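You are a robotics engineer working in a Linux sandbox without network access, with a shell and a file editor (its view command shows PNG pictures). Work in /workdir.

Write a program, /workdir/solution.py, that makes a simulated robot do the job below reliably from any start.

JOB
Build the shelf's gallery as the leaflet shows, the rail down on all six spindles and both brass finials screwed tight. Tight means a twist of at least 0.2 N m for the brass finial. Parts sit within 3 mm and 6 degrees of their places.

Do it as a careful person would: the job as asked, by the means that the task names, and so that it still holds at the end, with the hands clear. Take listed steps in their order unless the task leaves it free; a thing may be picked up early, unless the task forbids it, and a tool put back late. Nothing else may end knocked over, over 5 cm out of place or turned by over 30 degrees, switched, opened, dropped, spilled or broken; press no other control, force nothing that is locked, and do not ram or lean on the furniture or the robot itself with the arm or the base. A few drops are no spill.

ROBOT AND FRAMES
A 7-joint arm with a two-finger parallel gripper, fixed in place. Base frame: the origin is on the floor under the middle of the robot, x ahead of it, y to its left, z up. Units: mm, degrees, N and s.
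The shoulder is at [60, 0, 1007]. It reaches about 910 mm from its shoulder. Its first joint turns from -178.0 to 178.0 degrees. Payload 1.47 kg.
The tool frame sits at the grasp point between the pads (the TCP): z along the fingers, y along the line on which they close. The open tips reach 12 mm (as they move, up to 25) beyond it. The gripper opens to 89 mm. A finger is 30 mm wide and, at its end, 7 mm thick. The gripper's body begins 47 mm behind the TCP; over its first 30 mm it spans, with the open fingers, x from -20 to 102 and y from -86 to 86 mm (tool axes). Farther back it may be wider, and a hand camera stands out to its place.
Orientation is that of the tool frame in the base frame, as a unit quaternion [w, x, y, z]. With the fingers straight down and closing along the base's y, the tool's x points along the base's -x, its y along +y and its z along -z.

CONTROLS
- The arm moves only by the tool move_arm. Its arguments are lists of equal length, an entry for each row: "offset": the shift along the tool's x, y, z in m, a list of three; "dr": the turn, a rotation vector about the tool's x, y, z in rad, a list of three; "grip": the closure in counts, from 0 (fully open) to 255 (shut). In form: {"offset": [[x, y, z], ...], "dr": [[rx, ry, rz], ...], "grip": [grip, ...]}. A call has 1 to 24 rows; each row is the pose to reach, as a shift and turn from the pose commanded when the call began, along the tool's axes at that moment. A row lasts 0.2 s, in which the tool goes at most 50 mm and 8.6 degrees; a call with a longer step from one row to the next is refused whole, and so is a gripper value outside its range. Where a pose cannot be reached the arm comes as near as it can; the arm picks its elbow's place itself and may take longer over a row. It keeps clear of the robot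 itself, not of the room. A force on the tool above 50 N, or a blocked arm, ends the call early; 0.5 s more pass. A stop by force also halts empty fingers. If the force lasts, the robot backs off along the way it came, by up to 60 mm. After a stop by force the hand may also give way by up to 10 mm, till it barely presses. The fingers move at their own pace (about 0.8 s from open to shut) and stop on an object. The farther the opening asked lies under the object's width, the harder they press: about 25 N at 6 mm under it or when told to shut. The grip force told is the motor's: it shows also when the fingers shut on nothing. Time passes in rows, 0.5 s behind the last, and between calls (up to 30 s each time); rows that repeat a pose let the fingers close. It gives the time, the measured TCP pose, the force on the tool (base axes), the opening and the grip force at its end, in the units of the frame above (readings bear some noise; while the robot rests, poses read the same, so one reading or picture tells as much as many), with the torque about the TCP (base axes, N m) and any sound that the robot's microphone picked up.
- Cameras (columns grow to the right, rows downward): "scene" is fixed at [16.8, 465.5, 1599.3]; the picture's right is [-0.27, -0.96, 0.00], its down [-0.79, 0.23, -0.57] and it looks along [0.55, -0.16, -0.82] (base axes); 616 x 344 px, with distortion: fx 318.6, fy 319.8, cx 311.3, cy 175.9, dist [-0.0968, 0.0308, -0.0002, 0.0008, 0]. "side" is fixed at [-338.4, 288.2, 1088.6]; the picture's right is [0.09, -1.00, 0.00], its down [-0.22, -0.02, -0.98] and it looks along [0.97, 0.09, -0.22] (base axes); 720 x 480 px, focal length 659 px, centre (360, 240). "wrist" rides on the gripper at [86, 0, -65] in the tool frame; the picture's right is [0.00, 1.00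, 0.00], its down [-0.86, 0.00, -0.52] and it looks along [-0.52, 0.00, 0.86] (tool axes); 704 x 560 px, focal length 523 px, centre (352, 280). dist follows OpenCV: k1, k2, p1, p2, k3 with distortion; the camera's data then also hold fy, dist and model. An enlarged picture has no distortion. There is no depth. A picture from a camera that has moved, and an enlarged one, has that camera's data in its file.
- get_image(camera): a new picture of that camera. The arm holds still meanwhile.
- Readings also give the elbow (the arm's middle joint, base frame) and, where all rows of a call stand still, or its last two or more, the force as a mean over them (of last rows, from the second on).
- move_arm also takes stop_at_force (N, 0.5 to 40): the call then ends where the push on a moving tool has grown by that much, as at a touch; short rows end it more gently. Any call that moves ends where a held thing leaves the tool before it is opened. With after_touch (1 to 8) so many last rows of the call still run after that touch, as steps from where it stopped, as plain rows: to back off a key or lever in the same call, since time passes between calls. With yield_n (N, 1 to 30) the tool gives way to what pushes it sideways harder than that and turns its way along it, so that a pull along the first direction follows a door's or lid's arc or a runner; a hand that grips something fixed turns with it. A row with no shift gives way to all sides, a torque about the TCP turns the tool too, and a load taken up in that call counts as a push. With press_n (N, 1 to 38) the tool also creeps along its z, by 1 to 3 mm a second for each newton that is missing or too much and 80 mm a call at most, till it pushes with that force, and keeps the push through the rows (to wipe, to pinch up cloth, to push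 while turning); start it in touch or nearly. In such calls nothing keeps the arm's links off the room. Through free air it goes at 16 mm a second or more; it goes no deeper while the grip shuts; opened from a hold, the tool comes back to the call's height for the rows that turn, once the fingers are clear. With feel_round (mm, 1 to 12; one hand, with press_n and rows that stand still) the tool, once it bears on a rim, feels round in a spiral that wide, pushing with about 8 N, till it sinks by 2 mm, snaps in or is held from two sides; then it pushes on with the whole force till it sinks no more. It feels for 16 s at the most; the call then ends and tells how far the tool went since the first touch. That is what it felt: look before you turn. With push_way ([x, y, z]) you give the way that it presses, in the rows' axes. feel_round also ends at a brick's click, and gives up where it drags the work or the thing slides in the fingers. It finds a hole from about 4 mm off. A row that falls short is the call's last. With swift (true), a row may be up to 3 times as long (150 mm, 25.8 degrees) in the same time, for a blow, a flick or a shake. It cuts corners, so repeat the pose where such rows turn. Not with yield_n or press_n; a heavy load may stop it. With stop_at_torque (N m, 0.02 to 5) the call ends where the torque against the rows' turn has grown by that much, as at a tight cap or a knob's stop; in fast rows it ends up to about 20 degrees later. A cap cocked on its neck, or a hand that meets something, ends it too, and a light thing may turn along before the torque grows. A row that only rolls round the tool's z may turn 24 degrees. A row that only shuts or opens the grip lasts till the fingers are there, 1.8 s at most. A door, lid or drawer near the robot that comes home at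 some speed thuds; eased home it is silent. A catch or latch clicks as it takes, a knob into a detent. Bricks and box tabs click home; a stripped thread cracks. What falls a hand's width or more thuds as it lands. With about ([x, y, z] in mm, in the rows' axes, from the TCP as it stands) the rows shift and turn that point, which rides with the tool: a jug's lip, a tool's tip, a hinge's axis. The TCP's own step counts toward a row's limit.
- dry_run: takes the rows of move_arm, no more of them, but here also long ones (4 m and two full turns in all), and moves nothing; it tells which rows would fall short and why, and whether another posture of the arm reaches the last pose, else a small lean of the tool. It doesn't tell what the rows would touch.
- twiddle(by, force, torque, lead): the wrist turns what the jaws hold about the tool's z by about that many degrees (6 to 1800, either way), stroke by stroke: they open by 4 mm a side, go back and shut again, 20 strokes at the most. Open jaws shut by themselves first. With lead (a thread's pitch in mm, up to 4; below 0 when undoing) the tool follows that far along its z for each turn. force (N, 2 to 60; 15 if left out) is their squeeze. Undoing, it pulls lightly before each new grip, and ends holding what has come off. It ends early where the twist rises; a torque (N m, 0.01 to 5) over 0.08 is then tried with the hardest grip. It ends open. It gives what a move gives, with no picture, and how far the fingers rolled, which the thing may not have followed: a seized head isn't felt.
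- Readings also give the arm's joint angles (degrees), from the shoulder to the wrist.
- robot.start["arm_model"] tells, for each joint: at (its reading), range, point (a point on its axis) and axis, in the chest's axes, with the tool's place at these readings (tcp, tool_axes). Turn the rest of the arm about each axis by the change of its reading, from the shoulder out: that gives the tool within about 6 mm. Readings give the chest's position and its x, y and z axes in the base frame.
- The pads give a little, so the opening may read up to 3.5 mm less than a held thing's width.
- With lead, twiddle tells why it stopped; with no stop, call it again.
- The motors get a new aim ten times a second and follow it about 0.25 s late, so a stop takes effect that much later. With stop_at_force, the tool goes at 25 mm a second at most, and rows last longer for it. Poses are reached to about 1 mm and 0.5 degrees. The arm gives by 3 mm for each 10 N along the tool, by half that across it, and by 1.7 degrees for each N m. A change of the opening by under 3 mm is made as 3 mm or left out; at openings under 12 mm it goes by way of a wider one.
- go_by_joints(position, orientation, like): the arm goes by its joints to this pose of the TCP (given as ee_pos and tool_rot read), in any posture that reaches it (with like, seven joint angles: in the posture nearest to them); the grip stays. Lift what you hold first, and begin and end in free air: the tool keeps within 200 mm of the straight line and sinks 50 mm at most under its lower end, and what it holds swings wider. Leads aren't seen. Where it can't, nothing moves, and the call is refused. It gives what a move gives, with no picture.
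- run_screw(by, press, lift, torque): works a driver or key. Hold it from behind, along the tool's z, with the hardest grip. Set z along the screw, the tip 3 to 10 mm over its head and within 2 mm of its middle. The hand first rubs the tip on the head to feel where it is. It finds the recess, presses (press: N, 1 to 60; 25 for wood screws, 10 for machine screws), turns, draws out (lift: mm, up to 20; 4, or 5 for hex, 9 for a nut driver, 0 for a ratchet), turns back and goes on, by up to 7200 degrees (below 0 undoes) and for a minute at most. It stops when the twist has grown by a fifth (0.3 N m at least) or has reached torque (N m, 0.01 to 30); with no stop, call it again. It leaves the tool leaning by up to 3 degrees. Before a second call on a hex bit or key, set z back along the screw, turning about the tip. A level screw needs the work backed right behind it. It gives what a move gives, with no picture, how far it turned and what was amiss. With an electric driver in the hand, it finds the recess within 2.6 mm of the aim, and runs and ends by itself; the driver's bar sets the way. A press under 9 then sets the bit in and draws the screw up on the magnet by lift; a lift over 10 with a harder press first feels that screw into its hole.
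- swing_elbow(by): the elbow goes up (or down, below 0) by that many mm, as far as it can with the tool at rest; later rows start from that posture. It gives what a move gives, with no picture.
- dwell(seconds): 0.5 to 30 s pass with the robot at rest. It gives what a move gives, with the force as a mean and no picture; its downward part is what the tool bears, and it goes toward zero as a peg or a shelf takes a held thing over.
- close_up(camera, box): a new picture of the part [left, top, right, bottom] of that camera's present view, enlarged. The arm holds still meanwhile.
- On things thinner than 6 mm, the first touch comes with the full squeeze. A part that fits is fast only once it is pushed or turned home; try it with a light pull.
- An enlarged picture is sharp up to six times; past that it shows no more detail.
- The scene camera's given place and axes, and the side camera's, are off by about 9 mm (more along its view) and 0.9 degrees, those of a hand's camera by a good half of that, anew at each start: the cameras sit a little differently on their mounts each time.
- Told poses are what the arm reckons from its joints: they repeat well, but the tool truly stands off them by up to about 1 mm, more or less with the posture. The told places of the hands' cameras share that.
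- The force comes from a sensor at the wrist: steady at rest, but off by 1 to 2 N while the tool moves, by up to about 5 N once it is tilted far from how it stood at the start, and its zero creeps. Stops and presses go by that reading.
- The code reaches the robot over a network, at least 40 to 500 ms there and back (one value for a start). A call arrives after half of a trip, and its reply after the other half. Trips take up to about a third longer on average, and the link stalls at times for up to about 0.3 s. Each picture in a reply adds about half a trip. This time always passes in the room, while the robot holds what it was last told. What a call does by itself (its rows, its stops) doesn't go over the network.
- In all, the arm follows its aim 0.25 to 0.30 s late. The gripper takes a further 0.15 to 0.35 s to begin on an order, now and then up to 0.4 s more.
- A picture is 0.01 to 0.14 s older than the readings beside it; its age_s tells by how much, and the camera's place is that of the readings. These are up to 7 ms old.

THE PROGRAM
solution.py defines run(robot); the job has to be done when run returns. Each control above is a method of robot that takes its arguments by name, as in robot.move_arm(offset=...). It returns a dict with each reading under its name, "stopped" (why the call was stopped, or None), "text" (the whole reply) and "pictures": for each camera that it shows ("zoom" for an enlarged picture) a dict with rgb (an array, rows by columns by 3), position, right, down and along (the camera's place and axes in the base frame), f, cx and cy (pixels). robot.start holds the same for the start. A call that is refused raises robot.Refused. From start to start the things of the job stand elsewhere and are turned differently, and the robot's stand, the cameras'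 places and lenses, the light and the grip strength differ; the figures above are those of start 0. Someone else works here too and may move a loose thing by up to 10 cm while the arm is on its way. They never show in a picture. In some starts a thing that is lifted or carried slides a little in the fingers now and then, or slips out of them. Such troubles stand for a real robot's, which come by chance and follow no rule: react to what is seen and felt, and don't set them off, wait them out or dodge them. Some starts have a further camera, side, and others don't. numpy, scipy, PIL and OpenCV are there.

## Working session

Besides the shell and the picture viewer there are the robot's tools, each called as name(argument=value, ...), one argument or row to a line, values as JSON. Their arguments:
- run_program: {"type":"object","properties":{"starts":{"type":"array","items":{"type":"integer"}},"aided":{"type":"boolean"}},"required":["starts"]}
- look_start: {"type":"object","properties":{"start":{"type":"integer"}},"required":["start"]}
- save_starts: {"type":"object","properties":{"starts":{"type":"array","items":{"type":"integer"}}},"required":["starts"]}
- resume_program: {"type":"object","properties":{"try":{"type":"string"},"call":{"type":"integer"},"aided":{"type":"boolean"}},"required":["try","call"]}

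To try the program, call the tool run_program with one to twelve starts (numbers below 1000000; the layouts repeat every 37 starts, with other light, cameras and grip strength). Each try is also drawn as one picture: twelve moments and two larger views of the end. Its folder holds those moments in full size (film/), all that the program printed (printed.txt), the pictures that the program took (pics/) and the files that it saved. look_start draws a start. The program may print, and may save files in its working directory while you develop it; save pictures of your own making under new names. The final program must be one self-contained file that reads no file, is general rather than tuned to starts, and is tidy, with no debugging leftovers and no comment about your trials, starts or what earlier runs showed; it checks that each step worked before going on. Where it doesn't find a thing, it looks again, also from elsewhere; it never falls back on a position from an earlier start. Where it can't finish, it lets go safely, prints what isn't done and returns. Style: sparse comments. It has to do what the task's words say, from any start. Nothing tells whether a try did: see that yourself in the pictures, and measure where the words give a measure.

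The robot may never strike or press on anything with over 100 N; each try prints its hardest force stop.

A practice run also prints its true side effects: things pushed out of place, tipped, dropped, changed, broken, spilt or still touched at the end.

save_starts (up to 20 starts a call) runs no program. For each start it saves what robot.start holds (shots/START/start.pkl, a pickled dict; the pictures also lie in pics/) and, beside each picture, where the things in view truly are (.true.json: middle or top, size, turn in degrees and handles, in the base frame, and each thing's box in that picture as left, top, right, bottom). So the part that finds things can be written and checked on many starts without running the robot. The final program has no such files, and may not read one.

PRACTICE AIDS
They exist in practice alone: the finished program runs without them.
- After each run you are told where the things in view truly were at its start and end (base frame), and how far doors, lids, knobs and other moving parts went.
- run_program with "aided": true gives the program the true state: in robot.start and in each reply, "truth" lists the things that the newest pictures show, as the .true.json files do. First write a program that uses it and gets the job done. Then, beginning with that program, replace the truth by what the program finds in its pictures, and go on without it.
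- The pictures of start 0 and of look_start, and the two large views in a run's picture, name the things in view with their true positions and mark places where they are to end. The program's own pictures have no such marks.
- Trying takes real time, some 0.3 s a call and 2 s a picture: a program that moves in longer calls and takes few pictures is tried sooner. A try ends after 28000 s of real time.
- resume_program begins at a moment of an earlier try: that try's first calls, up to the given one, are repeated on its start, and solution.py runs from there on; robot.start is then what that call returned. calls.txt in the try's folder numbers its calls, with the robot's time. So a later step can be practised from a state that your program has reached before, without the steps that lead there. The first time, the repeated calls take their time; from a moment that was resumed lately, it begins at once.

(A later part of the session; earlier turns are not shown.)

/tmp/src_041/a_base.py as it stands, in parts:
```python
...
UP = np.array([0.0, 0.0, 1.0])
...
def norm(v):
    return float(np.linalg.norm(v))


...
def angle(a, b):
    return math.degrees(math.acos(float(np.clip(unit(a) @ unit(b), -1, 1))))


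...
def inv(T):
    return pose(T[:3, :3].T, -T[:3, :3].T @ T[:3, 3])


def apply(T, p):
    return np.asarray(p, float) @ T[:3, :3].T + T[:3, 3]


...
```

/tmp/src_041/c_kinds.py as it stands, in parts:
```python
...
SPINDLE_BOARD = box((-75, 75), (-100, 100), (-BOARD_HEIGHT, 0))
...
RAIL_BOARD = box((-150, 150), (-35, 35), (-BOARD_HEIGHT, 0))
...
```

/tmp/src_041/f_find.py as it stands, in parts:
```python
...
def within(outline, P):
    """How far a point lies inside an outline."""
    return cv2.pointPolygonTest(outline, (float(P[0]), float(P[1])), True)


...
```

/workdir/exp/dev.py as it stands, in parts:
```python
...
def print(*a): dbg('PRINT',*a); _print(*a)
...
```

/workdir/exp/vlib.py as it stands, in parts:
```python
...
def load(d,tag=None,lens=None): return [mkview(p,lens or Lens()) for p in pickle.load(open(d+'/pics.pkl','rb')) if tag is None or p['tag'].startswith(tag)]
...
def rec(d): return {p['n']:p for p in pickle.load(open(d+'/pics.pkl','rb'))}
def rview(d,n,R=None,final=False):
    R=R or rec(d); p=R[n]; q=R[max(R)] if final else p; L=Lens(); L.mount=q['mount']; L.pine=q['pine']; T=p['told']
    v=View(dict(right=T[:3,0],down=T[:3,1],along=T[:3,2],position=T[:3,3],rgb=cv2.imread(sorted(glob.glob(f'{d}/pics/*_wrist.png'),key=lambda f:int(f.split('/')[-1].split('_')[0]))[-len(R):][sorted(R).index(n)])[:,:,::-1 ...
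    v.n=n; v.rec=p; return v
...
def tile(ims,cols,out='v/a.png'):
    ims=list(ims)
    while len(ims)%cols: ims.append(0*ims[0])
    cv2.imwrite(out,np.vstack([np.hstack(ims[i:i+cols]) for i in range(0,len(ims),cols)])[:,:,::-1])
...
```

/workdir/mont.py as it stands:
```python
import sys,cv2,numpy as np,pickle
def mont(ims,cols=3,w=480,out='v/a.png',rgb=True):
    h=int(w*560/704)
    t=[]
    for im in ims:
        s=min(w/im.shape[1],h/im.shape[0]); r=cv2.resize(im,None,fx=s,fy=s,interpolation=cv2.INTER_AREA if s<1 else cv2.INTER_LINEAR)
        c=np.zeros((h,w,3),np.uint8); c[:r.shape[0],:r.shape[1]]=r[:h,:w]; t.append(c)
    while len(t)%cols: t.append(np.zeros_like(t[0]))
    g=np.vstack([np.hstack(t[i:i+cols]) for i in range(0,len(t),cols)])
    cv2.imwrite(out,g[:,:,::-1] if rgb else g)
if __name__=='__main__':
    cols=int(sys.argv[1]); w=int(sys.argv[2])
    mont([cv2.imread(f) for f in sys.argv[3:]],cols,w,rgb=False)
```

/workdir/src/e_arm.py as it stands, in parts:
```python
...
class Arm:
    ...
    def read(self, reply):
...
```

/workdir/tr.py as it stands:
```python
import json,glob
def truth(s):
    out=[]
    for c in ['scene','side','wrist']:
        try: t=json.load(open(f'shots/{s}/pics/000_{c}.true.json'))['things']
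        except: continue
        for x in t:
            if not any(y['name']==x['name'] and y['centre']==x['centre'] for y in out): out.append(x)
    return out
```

```bash
cd /workdir && cat exp/vlib.py | head -60; ls runs/046_start70 runs/046_start70/film; sed -n 44,62p runs/046_start70/calls.txt | cut -c1-250; python3 - <<'E'
import pickle,numpy as np
P=pickle.load(open('runs/045_start70/pics.pkl','rb'))
last=None
for p in P:
    t=p['truth']
    f=[np.round(x.get('centre') or x.get('middle')).tolist() for x in t if 'finial' in x['name']] if t else None
    s=(f)
    if s!=last and p['n']<445: print(p['n'],np.round(p['told'][:3,3]),f)
    last=s
print(P[-1]['top'])
E
```

```text
import glob,pickle,sys,time
for f in sorted(glob.glob('/workdir/src/[a-y]_*.py')): exec(compile(open(f).read(),f,'exec'))
sys.path.insert(0,'/workdir')
from mont import mont
np.set_printoptions(suppress=True,precision=2,linewidth=170)
def draw(view,T,cont,im=None):
    im=view.rgb.copy() if im is None else im
    for pts,nr,_ in cont:
        for u,n in zip(view.project(apply(T,pts)),nr):
            cv2.line(im,tuple((u*16).astype(int)),tuple(((u+3*n)*16).astype(int)),(255,0,255),1,cv2.LINE_AA,4)
    return im
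def mkview(p,lens):
    T=p['told']
    v=View(dict(right=T[:3,0],down=T[:3,1],along=T[:3,2],position=T[:3,3],rgb=cv2.imdecode(p['jpg'],1),f=p['f'],cx=p['centre'][0]+.5,cy=p['centre'][1]+.5),lens,p['opening'])
    v.tag=p['tag']; return v
def load(d,tag=None,lens=None): return [mkview(p,lens or Lens()) for p in pickle.load(open(d+'/pics.pkl','rb')) if tag is None or p['tag'].startswith(tag)]
def ba_lens(s):
    M,S=pickle.load(open('/workdir/exp/ba.pkl','rb'))[s]; L=Lens(); L.mount=M
    P=apply(S,box(range(-160,161,20),(20,50,80),[0]))
    L.pine=np.median(np.vstack([lookup(v.logs,v.project(P[v.sees(P)])) for v in load(SETS[s],'holes',L)]),0); return L,S
from tr import truth
SETS={s:f'/workdir/runs/010_start{s}' for s in (1,4,16,20,26,35,7,23,36,19)}; SETS.update({s:f'/workdir/runs/009_start{s}' for s in (12,29)})
def true_row(s):
    b=[x for x in truth(s) if 'pine' in x['name']][0]
    S=pose(turn(UP,b['yaw']),b['centre'][:2]+[762]); return S@pose(np.eye(3),[0,-35,0])
def rec(d): return {p['n']:p for p in pickle.load(open(d+'/pics.pkl','rb'))}
def rview(d,n,R=None,final=False):
    R=R or rec(d); p=R[n]; q=R[max(R)] if final else p; L=Lens(); L.mount=q['mount']; L.pine=q['pine']; T=p['told']
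    v=View(dict(right=T[:3,0],down=T[:3,1],along=T[:3,2],position=T[:3,3],rgb=cv2.imread(sorted(glob.glob(f'{d}/pics/*_wrist.png'),key=lambda f:int(f.split('/')[-1].split('_')[0]))[-len(R):][sorted(R).index(n)])[:,:,::-1].copy(),f=p['f'],cx=p['centre'][0]+.5,cy=p['centre'][1]+.5),L,p['opening'])
    v.n=n; v.rec=p; return v
KINDS={k.name:k for k in (WHITE,GREEN,POST,FINIAL)}
class FakeRobot:
    def __init__(s,n): s.start=pickle.load(open(f'/workdir/shots/{n}/start.pkl','rb'))
def rscene(d,n):
    p=rec(d)[n]; arm=Arm(FakeRobot(0),Space(p['table'])); sc=Scene(arm); arm.lens.mount=p['mount']; arm.lens.pine=p['pine']; arm.q=p['q']; arm.aim=arm.pose=p['told']@inv(CAMERA); arm.opening=p['opening']
    sc.shelf,sc.seated,sc.rail,sc.railed,sc.capped,sc.leaflet,sc.top=(p[k] for k in 'shelf seated rail railed capped leaflet top'.split())
    sc.parts=[Part(KINDS[k],T) for k,T in p['parts']]; sc.boards=[(RAIL_BOARD if r else SPINDLE_BOARD,T) for r,T in p['boards']]; sc.furnish(); return sc
def crop(v,P,r=45,im=None,out=360):
    im=v.rgb if im is None else im; c=v.project(P); k=out/(2*r*v.scale(P))
    return cv2.warpAffine(im,np.array([[k,0,out/2-k*c[0]],[0,k,out/2-k*c[1]]]),(out,out),flags=cv2.INTER_CUBIC)
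def tile(ims,cols,out='v/a.png'):
    ims=list(ims)
    while len(ims)%cols: ims.append(0*ims[0])
    cv2.imwrite(out,np.vstack([np.hstack(ims[i:i+cols]) for i in range(0,len(ims),cols)])[:,:,::-1])
def grey3(a): return (np.dstack([a]*3)*255).astype(np.uint8)
runs/046_start70:
calls.txt
film
film.png
log.txt
pics
pics.pkl
printed.txt
solution.py

runs/046_start70/film:
00_0s.png
01_44s.png
02_94s.png
03_133s.png
04_192s.png
05_270s.png
06_336s.png
07_468s.png
08_745s.png
09_978s.png
10_1103s.png
11_1268s.png
44 95.7 s go_by_joints
45 95.9 s get_image
46 99.7 s move_arm
47 100.7 s go_by_joints
48 103.9 s go_by_joints
49 104.9 s go_by_joints
50 105.1 s get_image
51 106.0 s move_arm
52 109.9 s move_arm
53 111.4 s move_arm
54 113.2 s move_arm
55 115.1 s go_by_joints
56 116.5 s go_by_joints
57 117.6 s go_by_joints
58 117.7 s get_image
59 119.3 s move_arm
60 122.1 s move_arm
61 124.8 s move_arm
62 126.1 s move_arm
3 [ 542.  269. 1190.] [[134.0, 464.0, 754.0], [631.0, -65.0, 761.0]]
58 [660. 185. 901.] [[134.0, 464.0, 754.0], [381.0, -138.0, 14.0]]
286 [114. 620. 796.] [[84.0, 512.0, 784.0], [381.0, -138.0, 14.0]]
292 [114. 624. 943.] [[82.0, 522.0, 752.0], [381.0, -138.0, 14.0]]
308 [ 566.   -3. 1190.] [[78.0, 527.0, 752.0], [381.0, -138.0, 14.0]]
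366 [ 84. 586. 868.] [[83.0, 513.0, 783.0], [381.0, -138.0, 14.0]]
372 [ 86. 629. 940.] [[80.0, 513.0, 752.0], [381.0, -138.0, 14.0]]
386 [ -4. 596. 797.] [[82.0, 511.0, 786.0], [381.0, -138.0, 14.0]]
392 [  1. 592. 943.] [[79.0, 512.0, 755.0], [381.0, -138.0, 14.0]]
404 [471. 513. 962.] [[411.0, 451.0, 880.0], [381.0, -138.0, 14.0]]
414 [ 483.  374. 1017.] [[411.0, 450.0, 847.0], [381.0, -138.0, 14.0]]
[[ -82.15059  550.8613 ]
 [ 762.84937 -294.1386 ]
 [1211.5994   154.61139]
 [ 366.59937  999.6113 ]]
```

```bash
cd /workdir && python3 - <<'E'
exec(open('exp/vlib.py').read())
d='runs/046_start70'; R=rec(d)
ims=[cv2.resize(rview(d,n,R).rgb,(660,525)) for n in (43,45,50,58)]
for f in ('02_94s','03_133s'):
    ims.append(cv2.resize(cv2.imread(f'{d}/film/{f}.png')[:,:,::-1],(660,525)))
tile(ims,2)
for n in (43,45,50,58): print(n,R[n]['told'][:3,3],R[n]['q'])
E
grep -n -A14 "^ *#46 " runs/046_start70/log.txt | cut -c1-200
```

```text
43 [ 575.1 -105.7  976.3] [ -6.2  18.    2.1 102.3   4.7  57.6 113.3]
45 [650.5  98.8 982.4] [ 34.3  60.1 -17.3  53.6 -30.4  99.2 125.1]
50 [720.4  -7.3 921.7] [ -0.6  26.2  -0.1 100.4   0.3  53.5  -0.7]
58 [660.3 182.8 900. ] [ 18.5  23.2   0.9 109.    0.2  47.9  18. ]
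11:  #46 move_arm 2  p [649.6  94.8 874.7] F [ 1.  -0.9 -2.8] w 29.9 
12-  hover fit share 0.84 d [1.4  0.02 1.49] r [-0.03  0.37  0.  ] [50]
13-  #51 move_arm 1  p [634.   -6.9 857.3] F [-0.1 -0.2  0.7] w 29.9 
14-  #52 move_arm 16 {'stop_at_force': 4.0} p [634.7  -6.7 803.9] F [-0.3  0.   0.7] w 29.9 
15-  #53 move_arm 2  p [634.6  -6.7 803.9] F [-0.2  0.   0.8] w 15.5 
16-  #54 move_arm 6  p [634.3  -6.6 830.2] F [-0.1 -0.1  0.5] w 15.5 
17-    route [37, 119, 119, 43] turn 20
18-    < measure_hold False share 0.83 d [ 2.16  0.62 -1.31] r -0.2 v58 
19-    < track_shelf True share 0.92 d [ 4.85 -0.56 -0.21] r [ 0.    0.   -0.03] [58] 
20-  < line_up T[574.7 182.8 807.2] z[ 0.  0. -1.]  11s
21-  #59 move_arm 1  p [575.  182.5 834.8] F [-0.1  0.1  0.9] w 15.5 
22-  #60 move_arm 10 {'stop_at_force': 3} p [575.  182.6 812.9] F [-0.3  0.2  0.4] w 15.5 stopped in row 10: TOUCH
23-  #61 move_arm 10 {'press_n': 6, 'push_way': [-0.0019793406981773133, 0.0018682852393460405, 0.9999962958484716], 'yield_n': 1} p [575.1 182.7 806.9] F [-0.7 -0.5  5.1] w 15.5 
24-  #62 move_arm 3 {'stop_at_force': 5} p [575.  182.6 806.9] F [0.2 0.  0.6] w 15.5 stopped in row 3: TOUCH
25-  #63 move_arm 2  p [574.3 182.4 807.1] F [-0.3 -0.1  0.4] w 23.0 
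```

View /workdir/v/a.png

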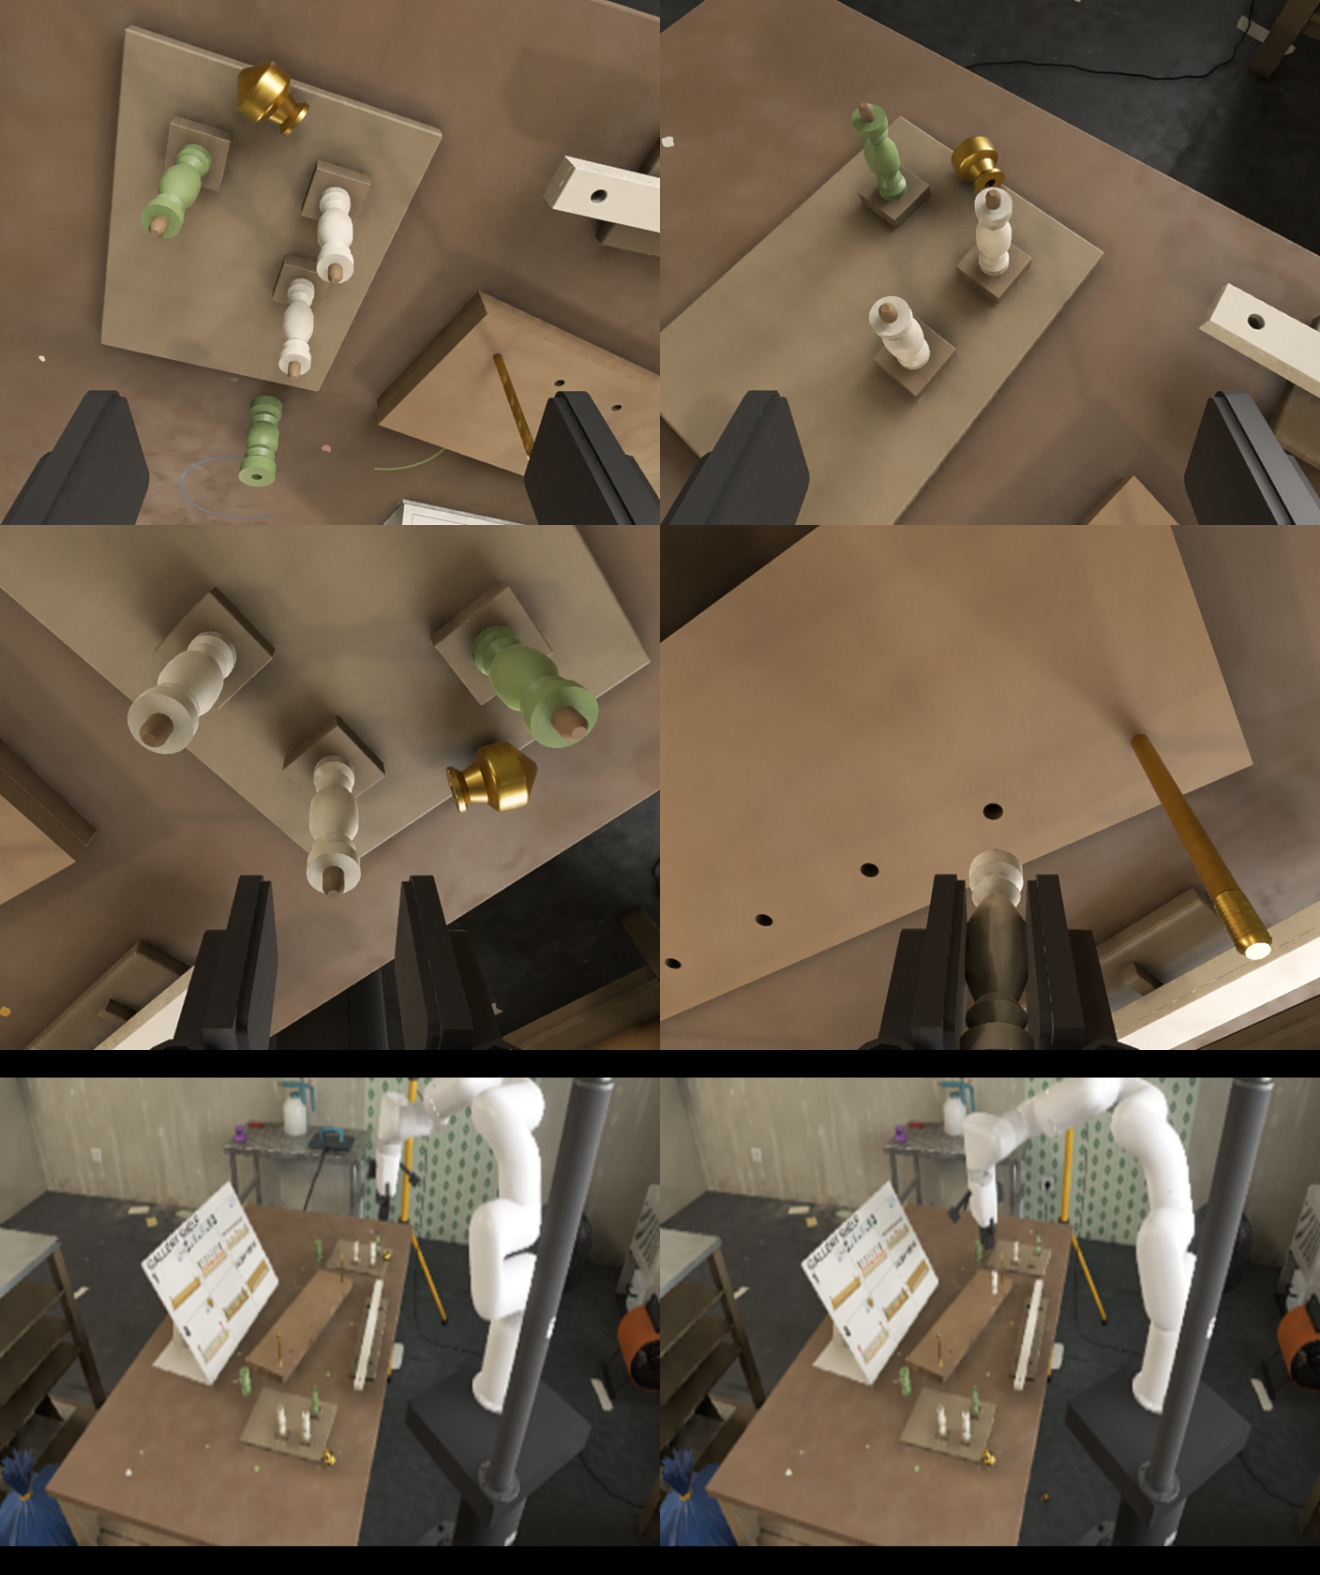

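```bash
cd /workdir && cat src/c_kinds.py; cat > /tmp/perch.py <<'E'
exec(open('/workdir/exp/vlib.py').read())
import re
rows={}
for d in sorted(glob.glob('runs/0[2-4]*_start*')):
    if int(d[5:8])<24: continue
    try: R=rec(d)
    except Exception: continue
    s=int(d.split('start')[1].split('_')[0]) if d.split('start')[1].split('_')[0].isdigit() else None
    ns=sorted(R)
    if s is None or len(ns)<60 or not R[ns[0]].get('truth'): continue
    first=[n for n in ns if R[n]['parts']]
    if not first or R[first[0]]['seated']: continue
    p=R[first[0]]
    for k,T in p['parts']:
        if k not in('finial','post') or angle(T[:3,2],UP)<20 or (k=='post' and angle(T[:3,2],UP)>160): continue
        c=T[:3,3]
        best=None
        for r,B in p['boards']:
            C=RAIL_BOARD if r else SPINDLE_BOARD
            q=apply(inv(B),c); e=min(C[:,0].max()-abs(q[0]),C[:,1].max()-abs(q[1]))
            if e>-16: best=(r,e)
        if not best: continue
        # timeline
        def near(n,c):
            xs=[np.array(t.get('centre') or t.get('middle')) for t in R[n]['truth'] if k in t['name']]
            return min(xs,key=lambda x:norm(x-c)) if xs else None
        c0=near(first[0],c)
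        if c0 is None or norm(c0-c)>15: continue
        mv=0
        for n in ns:
            if R[n]['railed'] or (k=='post' and len(R[n]['seated'])>=6): break
            xs=[np.array(t.get('centre') or t.get('middle')) for t in R[n]['truth'] if k in t['name']]
            if len(xs)==2: mv=max(mv,min(norm(x-c0) for x in xs))
        print(s%37,d[5:],k,'tilt %.0f z %.0f edge %.0f railboard %s table %.0f moved %.0f'%(angle(T[:3,2],UP),c[2],best[1],best[0],within(p['top'],c),mv))
E
python3 /tmp/perch.py | sort -n
```

```text
class Kind:
    """A turned part: its colour, its painted profile as (z, radius), and the tilts in which it lies at rest."""

    def __init__(self, name, tint, profile, tilts, pegs=()):
        self.name, self.tint, self.profile, self.tilts = name, tint, profile, tilts
        self.pieces, self.rough = lathe(profile), lathe(profile, 16)
        self.foot, self.head = profile[0][0], profile[-1][0]
        self.radius = max(r for _, r in profile)
        self.pegged = bool(pegs)
        self.reversible = profile[0][1] == profile[-1][1]
        whole = [(-z, r) for z, r in pegs[::-1]] + list(profile) + list(pegs)
        self.whole = np.array(whole).T
        heights = np.union1d(self.whole[0], np.arange(whole[0][0], whole[-1][0], 4.0))
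        self.points = np.vstack([ring(np.interp(z, *self.whole), z, 14) for z in heights])
        slopes = np.degrees(np.arctan2(*np.diff(profile, axis=0).T[::-1]))
        bends = np.abs(np.diff(np.concatenate([[90], slopes, [-90]])))
        self.rings = np.vstack([ring(r, z, int(4 * r)) for (z, r), bend in zip(profile, bends) if bend > 38])

    def resting_height(self, tilt):
        return -min(z * math.cos(math.radians(tilt)) - r * math.sin(math.radians(tilt)) for z, r in self.profile)

    def contour(self, view, T):
        return [(*outline(view, T, self.pieces, max(1.0, 2.5 / view.scale(T[:3, 3]))), self.tint)]

    def creases(self, view, T):
        """The sharp rings, which show in any light."""
        rays = unit(apply(inv(T), view.eye) - self.rings)
        probes = self.rings[:, None] + rays[:, None] * np.geomspace(0.6, 40, 16)[:, None]
        buried = np.linalg.norm(probes[..., :2], axis=2) < np.interp(probes[..., 2], *self.whole, 0, 0) - 0.05
        points = self.rings[~buried.any(1) & view.inside(view.project(apply(T, self.rings)), 4)]
        along = view.project(apply(T, points + 0.01 * np.cross(UP, points))) - view.project(apply(T, points))
        return [(points, unit(along)[:, ::-1] * [1, -1], None)]


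SPINDLE = mirrored([(5.1, 7.95), (14.6, 4.65), (18.05, 6.55), (21.7, 4.3), (23.5, 7.5), (28.5, 7.5)])
PEGS = [(28.6, 3), (34, 3), (36.5, 1.5)]
WHITE = Kind('white spindle', 'white', SPINDLE, (90,), PEGS)
GREEN = Kind('green spindle', 'green', SPINDLE, (90,), PEGS)
POST = Kind('post', 'green', mirrored([(5.4, 11.5), (9.55, 8.6), (13.5, 10.55), (17.5, 8.55), (20.55, 12), (28.5, 12)]), (90,))
FINIAL = Kind('finial', 'brass', [(-18.65, 9), (-16.7, 9), (-13.7, 5.9), (-8.4, 7.8), (-4.85, 12.4), (4.7, 12.3), (12.35, 1.9)], (76, 92, 143))

# The shelf's frame lies on its top, in the middle of the row, with y toward its free side.
ROW = [POST, WHITE, GREEN, WHITE, WHITE, GREEN, WHITE, POST]
SLOTS = box((np.arange(8) - 3.5) * 52, [0], [0])
SHELF_HEIGHT, BOARD_HEIGHT, HOLE_RADIUS, RAIL_LEVEL = 22, 9, 3.3, 57
SHELF = box((-210, 210), (-25, 95), (-SHELF_HEIGHT, 0))
ROD = Kind('rod', 'brass', [(0, 3), (78.9, 3), (80, 1.9)], ())
RAIL = box((-200, 200), (-11, 11), (-6.5, 6.5))
SPINDLE_BOARD = box((-75, 75), (-100, 100), (-BOARD_HEIGHT, 0))
HOLDERS = np.array([[-35, -55, 10], [35, -55, 10], [-35, 5, 10]])
HOLDER = box((-15, 15), (-15, 15), (-10, 0))
RAIL_BOARD = box((-150, 150), (-35, 35), (-BOARD_HEIGHT, 0))
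BARS = [box((x - 3, x + 3), (-25, 25), (0, 8)) for x in (-105, 105)]
# The leaflet's frame lies on the table, in the middle of its front edge; the sheet leans back.
LEAFLET = box((-210, 210), (0, 193), (0, 3))
SHEET = box((-213, 213), (-6, 3), (0, 300))
SHEET_LEAN = pose(turn([1, 0, 0], -28), [0, 0, 0])
0 024_start0 finial tilt 92 z 761 edge 49 railboard False table 251 moved 2
0 024_start0 finial tilt 95 z 761 edge 16 railboard False table 164 moved 4
0 035_start148 finial tilt 87 z 761 edge 49 railboard False table 240 moved 2
0 035_start148 finial tilt 93 z 760 edge 16 railboard False table 170 moved 4
0 046_start74 finial tilt 91 z 761 edge 16 railboard False table 166 moved 4
0 046_start74 finial tilt 91 z 761 edge 49 railboard False table 253 moved 2
1 025_start1 finial tilt 89 z 762 edge 67 railboard False table 225 moved 2
1 046_start75 finial tilt 91 z 761 edge 66 railboard False table 223 moved 2
4 029_start41 finial tilt 91 z 762 edge 5 railboard False table 203 moved 6
4 035_start152 finial tilt 93 z 762 edge 5 railboard False table 205 moved 6
4 046_start78 finial tilt 91 z 762 edge 6 railboard False table 206 moved 6
5 024_start5 finial tilt 91 z 761 edge 28 railboard False table 268 moved 4
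5 035_start42 finial tilt 93 z 763 edge 29 railboard False table 262 moved 5
5 046_start79 finial tilt 93 z 761 edge 28 railboard False table 265 moved 4
7 025_start7 finial tilt 149 z 751 edge -16 railboard False table 136 moved 0
10 029_start47 finial tilt 93 z 763 edge 2 railboard False table 250 moved 2
14 029_start51 finial tilt 79 z 752 edge -15 railboard False table 203 moved 0
14 029_start51 finial tilt 92 z 762 edge 7 railboard False table 191 moved 4
15 029_start52 finial tilt 92 z 762 edge 47 railboard False table 172 moved 5
16 024_start16 finial tilt 90 z 760 edge 68 railboard False table 239 moved 2
16 025_start16 finial tilt 90 z 760 edge 68 railboard False table 240 moved 2
16 041_start53 finial tilt 89 z 760 edge 68 railboard False table 241 moved 0
17 034_start128 finial tilt 93 z 761 edge 12 railboard False table 189 moved 4
17 041_start54 finial tilt 94 z 761 edge 12 railboard False table 186 moved 4
20 034_start20 finial tilt 91 z 762 edge 34 railboard False table 220 moved 1
20 041_start57 finial tilt 92 z 761 edge 34 railboard False table 209 moved 1
22 034_start22 finial tilt 90 z 760 edge 49 railboard False table 178 moved 2
22 045_start59 finial tilt 93 z 761 edge 48 railboard False table 179 moved 2
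22 046_start59 finial tilt 93 z 760 edge 48 railboard False table 177 moved 2
24 025_start24 finial tilt 91 z 761 edge 46 railboard False table 248 moved 2
24 045_start61 finial tilt 92 z 761 edge 45 railboard False table 247 moved 0
25 034_start25 finial tilt 90 z 761 edge 19 railboard False table 215 moved 4
25 045_start62 finial tilt 92 z 761 edge 18 railboard False table 216 moved 4
25 046_start62 finial tilt 92 z 762 edge 18 railboard False table 213 moved 4
30 025_start30 finial tilt 86 z 762 edge 3 railboard False table 144 moved 79
30 045_start67 finial tilt 90 z 762 edge 3 railboard False table 146 moved 79
31 035_start31 finial tilt 93 z 761 edge 37 railboard False table 169 moved 4
31 035_start31 finial tilt 96 z 761 edge 7 railboard False table 194 moved 1
31 045_start68 finial tilt 90 z 761 edge 6 railboard False table 195 moved 1
31 045_start68 finial tilt 91 z 761 edge 37 railboard False table 174 moved 4
33 035_start107 finial tilt 90 z 760 edge 3 railboard False table 68 moved 0
33 045_start70 finial tilt 91 z 760 edge 4 railboard False table 67 moved 726
33 046_start70 finial tilt 93 z 759 edge 4 railboard False table 67 moved 726
34 035_start145 finial tilt 92 z 762 edge 12 railboard False table 282 moved 2
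34 041_start145 finial tilt 93 z 761 edge 12 railboard False table 281 moved 0
34 045_start71 finial tilt 90 z 762 edge 12 railboard False table 281 moved 2
35 035_start35 finial tilt 92 z 761 edge 20 railboard False table 281 moved 4
35 035_start35 finial tilt 92 z 761 edge 42 railboard False table 120 moved 1
35 046_start72 finial tilt 91 z 761 edge 42 railboard False table 122 moved 1
35 046_start72 finial tilt 93 z 762 edge 20 railboard False table 278 moved 4
36 035_start36 finial tilt 91 z 760 edge 1 railboard False table 240 moved 1
36 035_start36 finial tilt 91 z 761 edge 6 railboard False table 116 moved 1
36 041_start36 finial tilt 90 z 762 edge 6 railboard False table 116 moved 0
36 041_start36 finial tilt 94 z 760 edge 1 railboard False table 240 moved 1
36 041_start73 finial tilt 90 z 760 edge 6 railboard False table 115 moved 0
36 041_start73 finial tilt 90 z 761 edge 1 railboard False table 241 moved 0
```

```bash
cd /workdir && grep -n -A6 "^def within" src/*.py; ./lg 046_start76 | awk '/mount_rail/{c++} c>=1' | cut -c1-170 | sed -n 1,100p
```

```text
src/f_find.py:229:def within(outline, P):
src/f_find.py-230-    """How far a point lies inside an outline."""
src/f_find.py-231-    return cv2.pointPolygonTest(outline, (float(P[0]), float(P[1])), True)
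src/f_find.py-232-
src/f_find.py-233-
src/f_find.py-234-def find_leaflet(plan, table, shelf):
src/f_find.py-235-    def paper(view):
> mount_rail
route [70, 100, 135, 116, 116] turn 19
< measure_hold False rail hold [-0.12  1.06 21.63] pitch -2.5 
< track_shelf True share 0.97 d [ 0.   -0.01 -0.01] r [0.   0.   0.09] [252] 
#253 1  p [377.7 373.9 882.3] F [-0.6  0.5 -0.7] w 22.0 
#254 8 {'sf': 4} p [377.8 373.2 865.1] F [-0.7  0.4 -0.4] w 22.0 
rods [-0.15 -0.38 17.78 -0.15  0.74 18.23] [np.False_, np.False_]
#255 12 {'sf': 8} p [377.2 373.8 854.9] F [-0.7  0.4  0.9] w 22.0 stopped in row 8: TOUCH
#256 8 {'sf': 15} p [377.4 374.  885.1] F [-0.7  0.3 -0.6] w 22.0 
< measure_hold False rail hold [-0.33  1.06 21.73] pitch -2.5 
#258 1  p [377.4 373.9 882.3] F [-0.2  0.7 -0.7] w 22.0 
#259 8 {'sf': 4} p [377.3 373.5 865.1] F [-0.6  0.6 -0.5] w 22.0 
rods [ 0.17 -0.17 18.02  0.17  0.96 17.79] [np.False_, np.False_]
#260 12 {'sf': 8} p [377.3 373.6 855.1] F [-1.   1.   0.3] w 22.0 stopped in row 9: TOUCH
#261 8 {'sf': 15} p [376.9 373.8 884.8] F [-0.7  0.7 -0.9] w 22.0 
< measure_hold False rail hold [-0.56  1.05 21.67] pitch -2.4 
#263 1  p [376.9 373.7 881.9] F [-0.5  0.7 -0.7] w 22.0 
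#264 8 {'sf': 4} p [377.1 374.  864.8] F [-0.5  0.6 -0.5] w 22.0 
rods [ 0.47 -0.69 17.81  0.47  1.08 17.55] [np.False_, np.False_]
#265 12 {'sf': 8} p [376.9 374.2 855.2] F [-0.6  0.5  1.2] w 22.0 stopped in row 8: TOUCH
#266 8 {'sf': 15} p [376.2 374.1 884.6] F [-0.4  0.8 -0.7] w 22.0 
< measure_hold False rail hold [-0.6   1.   21.43] pitch -2.2 
#268 1  p [376.5 374.1 881.7] F [-0.8  0.7 -0.8] w 22.0 
#269 8 {'sf': 4} p [376.8 373.9 864.4] F [-0.7  0.6 -0.4] w 22.0 
rods [ 0.66 -0.14 17.64  0.66  1.07 17.4 ] [np.False_, np.False_]
#270 12 {'sf': 8} p [377.  374.3 854.7] F [-0.5  0.4  0.3] w 22.0 stopped in row 9: TOUCH
#271 8 {'sf': 15} p [376.8 373.6 884.9] F [-0.8  0.5 -0.7] w 22.0 
< measure_hold False rail hold [-0.59  1.02 21.38] pitch -1.7 
#273 1  p [376.1 373.5 881.5] F [-0.7  0.8 -1. ] w 22.0 
#274 8 {'sf': 4} p [376.2 373.4 865.5] F [-0.6  0.7 -0.4] w 22.0 
rods [ 0.92  0.72 19.05  0.92  1.59 18.27] [np.False_, np.False_]
#275 12 {'sf': 8} p [377.1 373.8 855. ] F [-1.   0.6  1.1] w 22.0 stopped in row 9: TOUCH
#276 8 {'sf': 15} p [376.5 373.3 884.1] F [-0.3  0.5 -0.6] w 22.0 
< measure_hold False rail hold [-0.6   1.03 21.42] pitch -1.5 
#278 1  p [376.6 373.6 881.7] F [-0.5  0.5 -0.7] w 22.0 
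#279 8 {'sf': 4} p [376.8 373.8 864.8] F [-0.6  0.7 -0.6] w 22.0 
rods [ 0.76  0.07 18.77  0.76  0.8  17.08] [np.False_, np.False_]
#280 12 {'sf': 8} p [377.3 373.7 855. ] F [-1.3  0.3  0.8] w 22.0 stopped in row 9: TOUCH
#281 8 {'sf': 15} p [377.3 373.4 885.3] F [-0.5  0.6 -0.2] w 22.0 
< measure_hold False rail hold [-0.6   1.03 21.45] pitch -1.3 
#283 1  p [377.3 373.  881.7] F [-0.6  0.6 -0.3] w 22.0 
#284 8 {'sf': 4} p [376.7 373.  864.1] F [-0.6  0.5 -0.1] w 22.0 
rods [ 0.45  0.49 17.28  0.44  1.53 17.08] [np.False_, np.False_]
#285 12 {'sf': 8} p [377.4 373.3 854.8] F [-0.7  0.4  0.8] w 22.0 stopped in row 8: TOUCH
#286 8 {'sf': 15} p [376.8 372.5 884.8] F [-0.6  0.5 -0.6] w 22.0 
< measure_hold False rail hold [-0.61  1.02 21.38] pitch -1.4 
#288 1  p [377.2 373.1 881.6] F [-0.6  0.2 -0.3] w 22.0 
#289 8 {'sf': 4} p [377.6 373.3 864.8] F [-1.   0.4 -0.4] w 22.0 
rods [-0.03 -0.21 18.15 -0.03  0.93 17.74] [np.False_, np.False_]
#290 12 {'sf': 8} p [377.1 373.7 854.8] F [-0.3  0.3  0.7] w 22.0 stopped in row 9: TOUCH
#291 8 {'sf': 15} p [377.3 372.9 885.1] F [-0.4  0.9 -0.6] w 22.0 
< measure_hold False rail hold [-0.72  1.05 21.51] pitch -1.2 
#293 1  p [377.7 373.5 881.7] F [-0.3  0.5 -0.7] w 22.0 
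#294 8 {'sf': 4} p [376.7 373.2 864.5] F [-0.6  0.8 -0.6] w 22.0 
rods [ 0.44  0.76 18.29  0.44  1.02 16.76] [np.False_, np.False_]
#295 12 {'sf': 8} p [377.  373.7 855.1] F [-0.8  0.9  1. ] w 22.0 stopped in row 8: TOUCH
#296 8 {'sf': 15} p [377.2 373.5 884.6] F [-0.5  0.3 -0.6] w 22.0 
< measure_hold False rail hold [-0.75  1.01 21.27] pitch -1.2 
#298 1  p [377.2 373.2 881.2] F [-0.7  0.8 -0.6] w 22.0 
#299 8 {'sf': 4} p [377.4 373.8 864.5] F [-0.6  0.3 -0.6] w 22.0 
rods [ 0.45 -0.41 17.3   0.45  0.72 18.2 ] [np.False_, np.False_]
#300 12 {'sf': 8} p [377.1 373.8 854.8] F [-0.8  0.   0.7] w 22.0 stopped in row 9: TOUCH
#301 8 {'sf': 15} p [377.2 373.6 884.9] F [-0.2  0.7 -0.8] w 22.0 
< measure_hold False rail hold [-0.76  1.03 21.29] pitch -0.8 
#303 1  p [377.2 373.1 881.5] F [-0.2  0.6 -0.6] w 22.0 
#304 8 {'sf': 4} p [376.9 372.9 864.1] F [-0.4  0.8 -0.4] w 22.0 
rods [ 0.28  0.64 17.54  0.27  1.41 17.13] [np.False_, np.False_]
#305 12 {'sf': 8} p [377.4 373.4 855.1] F [-0.7  0.3  1.5] w 22.0 stopped in row 8: TOUCH
#306 8 {'sf': 15} p [377.3 373.4 883.7] F [-0.3  0.7 -0.5] w 22.0 
< measure_hold False rail hold [-0.76  1.03 21.32] pitch -0.7 
#308 1  p [377.3 373.2 881.5] F [-0.7  0.6 -0.7] w 22.0 
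#309 8 {'sf': 4} p [376.9 372.8 863.9] F [-0.6  0.6 -0.7] w 22.0 
rods [ 0.21  0.62 17.42  0.21  1.57 16.79] [np.False_, np.False_]
#310 12 {'sf': 8} p [377.5 373.1 854.5] F [-0.4  0.4  1.3] w 22.0 stopped in row 8: TOUCH
#311 8 {'sf': 15} p [377.  373.4 885. ] F [-0.2  0.7 -0.5] w 22.0 
< measure_hold False rail hold [-0.82  1.06 21.38] pitch -0.6 
#313 1  p [377.  373.4 882. ] F [-0.4  0.7 -0.7] w 22.0 
#314 8 {'sf': 4} p [377.2 373.3 864.9] F [-0.6  0.7 -0.4] w 22.0 
rods [ 0.29  0.02 18.63  0.29  0.91 17.45] [np.False_, np.False_]
#315 12 {'sf': 8} p [377.4 373.8 854.6] F [-0.3  0.9  0.7] w 22.0 stopped in row 9: TOUCH
#316 8 {'sf': 15} p [377.3 373.1 884.7] F [-0.5  0.4 -0.1] w 22.0 
< measure_hold False rail hold [-0.87  1.06 21.39] pitch -0.4 
#318 1  p [377.2 373.2 882.1] F [-0.2  0.4 -0.5] w 22.0 
#319 8 {'sf': 4} p [377.1 373.1 864.7] F [-0.5  0.8 -0.5] w 22.0 
rods [ 0.36  0.19 17.45  0.36  1.12 18.2 ] [np.False_, np.False_]
#320 12 {'sf': 8} p [377.4 373.5 854.8] F [-0.9  0.8  1.4] w 22.0 stopped in row 8: TOUCH
#321 8 {'sf': 15} p [377.2 373.4 884.4] F [-0.3  0.5 -0.7] w 22.0 
< measure_hold False rail hold [-0.9   1.07 21.35] pitch -0.2 
! mount_rail the rail does not go down
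! handle_rail the rail does not go down
PRINT looking again: the rail does not go down
> put_away
#323 1 {'sf': 4} p [377.2 373.3 885.7] F [-0.6  0.5 -0.3] w 22.0 
route [116, 116, 128, 85, 46] turn 24
#327 1  p [296.9 315.5 812.8] F [-0.4  0.9 -0.4] w 22.0 
#328 14 {'sf': 2.5} p [296.9 315.5 785.8] F [-0.9  0.4  0.8] w 22.0 stopped in row 10: TOUCH
< land 1.02  7s
#329 2  p [296.9 315.5 785.9] F [-0.5  0.5  0.2] w 29.3 
#330 11 {'sf': 8} p [296.9 315.8 840.8] F [-0.6  0.7 -0.2] w 29.3 
> survey
```

```bash
cd /workdir && ./lg 046_start76 > /tmp/l76; grep -n -B16 -m1 "mount_rail" /tmp/l76 | cut -c1-200; grep -n -A12 "^> mount_rail" /tmp/l76 | cut -c1-150 | grep -E "mount_rail|measure_hold|sf': 8|rods|track" | head -50; grep -n "rail_grasp" /tmp/l76; grep -n "standing" /tmp/l76 | head -12
```

```text
152-#219 17 {'sf': 5} p [246.6 497.3 807.2] F [-0.4  0.3  0.3] w 21.1 stopped in row 17: TOUCH
153-#220 2  p [246.6 497.4 807.2] F [-0.4  0.5 -0.1] w 31.7 
154-#221 5  p [245.9 497.  882.2] F [-0.5  0.4  0.4] w 31.7 
155-standing post 0.29 share 0.82 d [-0.4  -0.87  0.29] r [-0.32 -0.09  0.  ] [222]
156-> handle_rail
157-< track_shelf True share 0.81 d [ 4.69 -0.36 -0.27] r [0.   0.   0.12] [224, 226, 228] 
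158-< audit None seated [0, 1, 2, 3, 4, 5, 6, 7] railed False capped set() 
159-< fit_rail (T[285.1 346.5 763. ] z[-0. -0.  1.] 0.89)  6s
160-< inspect_rail None T[285.1 346.5 763. ] z[-0. -0.  1.] 18s
161-< rail_grasp (34.98 G(psi0 lean0 x0 z18 open36.0 w22))  
162-#241 2  p [116.5 388.7 897.5] F [-0.7  0.7 -0.3] w 35.6 
163-hover fit share 1.00 d [ 0.   -0.25  0.17] r [0.2  0.03 0.09] [244]
164-#245 1  p [285.1 346.3 835.4] F [-0.5  0.5 -0.2] w 35.6 
165-#246 16 {'sf': 4.0} p [285.7 346.7 781.4] F [-0.2  0.6  0. ] w 35.6 
166-#247 2  p [285.3 346.4 781.3] F [-0.5  0.3 -0.3] w 22.0 
167-#248 8  p [285.9 347.3 837. ] F [-0.5  0.7 -0.5] w 22.0 
168:> mount_rail
168:> mount_rail
170-< measure_hold False rail hold [-0.12  1.06 21.63] pitch -2.5 
171-< track_shelf True share 0.97 d [ 0.   -0.01 -0.01] r [0.   0.   0.09] [252] 
174-rods [-0.15 -0.38 17.78 -0.15  0.74 18.23] [np.False_, np.False_]
175-#255 12 {'sf': 8} p [377.2 373.8 854.9] F [-0.7  0.4  0.9] w 22.0 stopped in row 8: TOUCH
177-< measure_hold False rail hold [-0.33  1.06 21.73] pitch -2.5 
180-rods [ 0.17 -0.17 18.02  0.17  0.96 17.79] [np.False_, np.False_]
284:> mount_rail
286-< measure_hold False rail hold [ 0.08  0.95 21.13] pitch -2.7 
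287-< track_shelf True share 0.97 d [-0.    0.07 -0.19] r [0.   0.   0.06] [379] 
290-rods [ 0.35  0.09 18.25  0.35  0.61 17.76] [np.False_, np.False_]
291-#382 12 {'sf': 8} p [377.5 374.5 855. ] F [-1.1  0.5  0.6] w 22.0 stopped in row 8: TOUCH
293-< measure_hold False rail hold [ 0.07  0.98 21.23] pitch -2.3 
296-rods [ 0.32  0.03 18.19  0.32  1.09 17.02] [np.False_, np.False_]
399:> mount_rail
401-< measure_hold False rail hold [ 0.28  0.88 20.91] pitch -2.9 
402-< track_shelf True share 0.97 d [ 0.   -0.16 -0.13] r [0.   0.   0.13] [505] 
405-rods [ 1.01 -0.18 18.62  1.01 -0.79 20.64] [True, True]
407-< measure_hold False rail hold [ 0.24  0.96 20.76] pitch -5.6 
410-rods [-0.68  0.35 18.43 -0.68 -0.01 20.63] [True, True]
506:> mount_rail
508-< measure_hold False rail hold [-0.07  1.02 21.4 ] pitch -2.9 
509-< track_shelf True share 0.97 d [ 0.   -0.21 -0.14] r [0.   0.   0.08] [623] 
512-rods [ 0.22  0.19 18.29  0.21 -0.51 20.84] [np.False_, np.True_]
514-< measure_hold False rail hold [-0.08  1.09 21.6 ] pitch -5.1 
517-rods [ 0.46  0.89 18.65  0.46  0.98 18.83] [np.False_, np.False_]
518-#630 12 {'sf': 8} p [375.6 375.4 855. ] F [-0.4  0.9  0.1] w 22.0 stopped in row 9: TOUCH
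621:> mount_rail
623-< measure_hold False rail hold [-0.22  0.99 21.36] pitch -2.6 
624-< track_shelf True share 0.99 d [ 0.   -0.18 -0.09] r [0.   0.   0.09] [749] 
627-rods [ 0.71 -0.15 17.87  0.71  0.47 18.06] [np.False_, np.False_]
628-#752 12 {'sf': 8} p [376.7 376.2 855. ] F [-0.6  1.4  0.4] w 22.0 stopped in row 9: TOUCH
630-< measure_hold False rail hold [-0.41  1.04 21.65] pitch -2.6 
633-rods [ 0.66 -0.98 16.95  0.66  0.3  18.22] [np.False_, np.False_]
737:> mount_rail
739-< measure_hold False rail hold [ 0.69  0.98 21.1 ] pitch -2.9 
740-< track_shelf True share 0.99 d [ 0.   -0.16  0.05] r [0.   0.   0.08] [876] 
743-rods [ 0.78 -1.38 18.66  0.77  1.1  18.08] [np.False_, np.False_]
744-#879 12 {'sf': 8} p [378.5 376.  844.3] F [0.2 1.1 0.6] w 22.0 
747-< track_shelf True share 0.63 d [ 4.47 -0.39 -0.06] r [ 0.   0.  -0.2] [883, 885, 887] 
7:< rail_grasp (40.61 G(psi0 lean1 x0 z18 open36.0 w22))  
161:< rail_grasp (34.98 G(psi0 lean0 x0 z18 open36.0 w22))  
277:< rail_grasp (37.20 G(psi0 lean1 x0 z18 open36.0 w22))  
392:< rail_grasp (38.33 G(psi0 lean0 x0 z18 open36.0 w22))  
499:< rail_grasp (41.67 G(psi0 lean1 x0 z18 open36.0 w22))  
614:< rail_grasp (39.11 G(psi0 lean1 x0 z18 open36.0 w22))  
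730:< rail_grasp (39.46 G(psi0 lean0 x0 z18 open36.0 w22))  
26:standing green spindle 0.51 share 0.74 d [-0.23 -0.82  0.51] r [-0.37 -0.09  0.  ] [65]
44:standing white spindle 0.55 share 0.92 d [-0.69  0.45  0.55] r [-0.27 -0.11  0.  ] [86]
62:standing white spindle 0.32 share 0.92 d [-0.67  0.68  0.32] r [-0.26  0.    0.  ] [108]
80:standing white spindle 0.98 share 0.87 d [-0.11  0.9   0.98] r [-0.46  0.13  0.  ] [129]
99:standing white spindle 0.63 share 0.92 d [-0.62 -0.28  0.63] r [-0.35 -0.01 -0.  ] [154]
118:standing green spindle 0.78 share 0.70 d [-0.38 -0.32  0.78] r [-0.35  0.   -0.  ] [177]
136:standing post -0.06 share 0.84 d [-0.75  0.71 -0.06] r [-0.32 -0.01 -0.  ] [199]
155:standing post 0.29 share 0.82 d [-0.4  -0.87  0.29] r [-0.32 -0.09  0.  ] [222]
791:standing finial -2.23 share 0.81 d [ 0.01 -0.07 -2.23] r [-0.11 -0.02  0.  ] [939, 941]
835:standing finial -2.64 share 0.89 d [ 0.1  -0.08 -2.64] r [0.03 0.57 0.  ] [992, 994]
```

```bash
cd /workdir && python3 - <<'E'
exec(open('exp/vlib.py').read())
d='runs/046_start76'; R=rec(d)
ns=sorted(R)
for n in ns:
    if 222<n<260: print(n,end=' ')
print()
for n in (226,252,257,ns[-1]):
    if n in R:
        print(n); 
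        for t in R[n]['truth']:
            if 'spindle' in t['name'] and 'board' not in t['name'] or 'post' in t['name'] or 'rail' in t['name'] or 'pine' in t['name']: print('  ',t['name'],t.get('centre') or t.get('middle'),t.get('size'),t.get('yaw'), [k for k in t if k not in('name','centre','middle','size','yaw','box')])
E
```

```text
224 226 228 230 232 234 236 238 240 244 252 257 
226
   pine shelf board [403.0, 399.0, 791.0] [420.0, 120.0, 102.0] -44.0 ['tilt', 'foot_top_z']
   white gallery spindle [360.0, 393.0, 790.0] [16.0, 16.0, 73.0] -93.0 ['tilt', 'foot_top_z']
   green gallery spindle [322.0, 428.0, 790.0] [16.0, 16.0, 73.0] -77.0 ['tilt', 'foot_top_z']
   white gallery spindle [285.0, 465.0, 790.0] [16.0, 16.0, 73.0] -63.0 ['tilt', 'foot_top_z']
   gallery post [248.0, 500.0, 790.0] [23.0, 23.0, 57.0] -98.0 ['tilt', 'foot_top_z']
   white gallery spindle [473.0, 284.0, 790.0] [16.0, 16.0, 73.0] -77.0 ['tilt', 'foot_top_z']
   green gallery spindle [435.0, 320.0, 790.0] [16.0, 16.0, 73.0] -47.0 ['tilt', 'foot_top_z']
   white gallery spindle [397.0, 356.0, 790.0] [16.0, 16.0, 73.0] -47.0 ['tilt', 'foot_top_z']
   gallery post [510.0, 248.0, 790.0] [23.0, 23.0, 57.0] 133.0 ['tilt', 'foot_top_z']
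   gallery rail [286.0, 346.0, 763.0] [400.0, 22.0, 13.0] 137.0 ['tilt', 'foot_top_z']
   rail board [299.0, 316.0, 748.0] [300.0, 70.0, 17.0] -46.0 ['tilt', 'foot_top_z']
252
   pine shelf board [403.0, 399.0, 791.0] [420.0, 120.0, 102.0] -44.0 ['tilt', 'foot_top_z']
   white gallery spindle [360.0, 393.0, 790.0] [16.0, 16.0, 73.0] -93.0 ['tilt', 'foot_top_z']
   green gallery spindle [322.0, 428.0, 790.0] [16.0, 16.0, 73.0] -77.0 ['tilt', 'foot_top_z']
   white gallery spindle [285.0, 465.0, 790.0] [16.0, 16.0, 73.0] -63.0 ['tilt', 'foot_top_z']
   gallery post [248.0, 500.0, 790.0] [23.0, 23.0, 57.0] -98.0 ['tilt', 'foot_top_z']
   white gallery spindle [473.0, 284.0, 790.0] [16.0, 16.0, 73.0] -77.0 ['tilt', 'foot_top_z']
   green gallery spindle [435.0, 320.0, 790.0] [16.0, 16.0, 73.0] -47.0 ['tilt', 'foot_top_z']
   white gallery spindle [397.0, 356.0, 790.0] [16.0, 16.0, 73.0] -47.0 ['tilt', 'foot_top_z']
   gallery post [510.0, 248.0, 790.0] [23.0, 23.0, 57.0] 133.0 ['tilt', 'foot_top_z']
   gallery rail [378.0, 374.0, 864.0] [400.0, 22.0, 13.0] 136.0 ['tilt', 'foot_top_z']
   rail board [299.0, 316.0, 748.0] [300.0, 70.0, 17.0] -46.0 ['tilt', 'foot_top_z']
257
   pine shelf board [403.0, 399.0, 791.0] [420.0, 120.0, 102.0] -44.0 ['tilt', 'foot_top_z']
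   white gallery spindle [360.0, 393.0, 790.0] [16.0, 16.0, 73.0] -93.0 ['tilt', 'foot_top_z']
   green gallery spindle [322.0, 428.0, 790.0] [16.0, 16.0, 73.0] -77.0 ['tilt', 'foot_top_z']
   white gallery spindle [285.0, 465.0, 791.0] [16.0, 16.0, 73.0] -63.0 ['tilt', 'foot_top_z']
   gallery post [248.0, 500.0, 790.0] [23.0, 23.0, 57.0] -98.0 ['tilt', 'foot_top_z']
   white gallery spindle [473.0, 284.0, 790.0] [16.0, 16.0, 73.0] -77.0 ['tilt', 'foot_top_z']
   green gallery spindle [435.0, 320.0, 790.0] [16.0, 16.0, 73.0] -47.0 ['tilt', 'foot_top_z']
   white gallery spindle [397.0, 356.0, 790.0] [16.0, 16.0, 73.0] -47.0 ['tilt', 'foot_top_z']
   gallery post [510.0, 248.0, 790.0] [23.0, 23.0, 57.0] 133.0 ['tilt', 'foot_top_z']
   gallery rail [378.0, 373.0, 867.0] [400.0, 22.0, 13.0] 136.0 ['tilt', 'foot_top_z']
   rail board [299.0, 316.0, 748.0] [300.0, 70.0, 17.0] -46.0 ['tilt', 'foot_top_z']
994
   pine shelf board [402.0, 398.0, 791.0] [420.0, 120.0, 102.0] -44.0 ['tilt', 'foot_top_z']
   white gallery spindle [359.0, 392.0, 790.0] [16.0, 16.0, 73.0] -93.0 ['tilt', 'foot_top_z']
   green gallery spindle [322.0, 428.0, 790.0] [16.0, 16.0, 73.0] -77.0 ['tilt', 'foot_top_z']
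   white gallery spindle [285.0, 465.0, 790.0] [16.0, 16.0, 73.0] -62.0 ['tilt', 'foot_top_z']
   gallery post [248.0, 500.0, 790.0] [23.0, 23.0, 57.0] -99.0 ['tilt', 'foot_top_z']
   white gallery spindle [471.0, 283.0, 790.0] [16.0, 16.0, 73.0] -77.0 ['tilt', 'foot_top_z']
   green gallery spindle [433.0, 319.0, 790.0] [16.0, 16.0, 73.0] -48.0 ['tilt', 'foot_top_z']
   white gallery spindle [396.0, 355.0, 790.0] [16.0, 16.0, 73.0] -48.0 ['tilt', 'foot_top_z']
   gallery post [508.0, 246.0, 790.0] [23.0, 23.0, 57.0] 133.0 ['tilt', 'foot_top_z']
   gallery rail [378.0, 373.0, 825.0] [400.0, 22.0, 13.0] 136.0 ['tilt', 'foot_top_z']
   rail board [299.0, 316.0, 748.0] [300.0, 70.0, 17.0] -46.0 ['tilt', 'foot_top_z']
```

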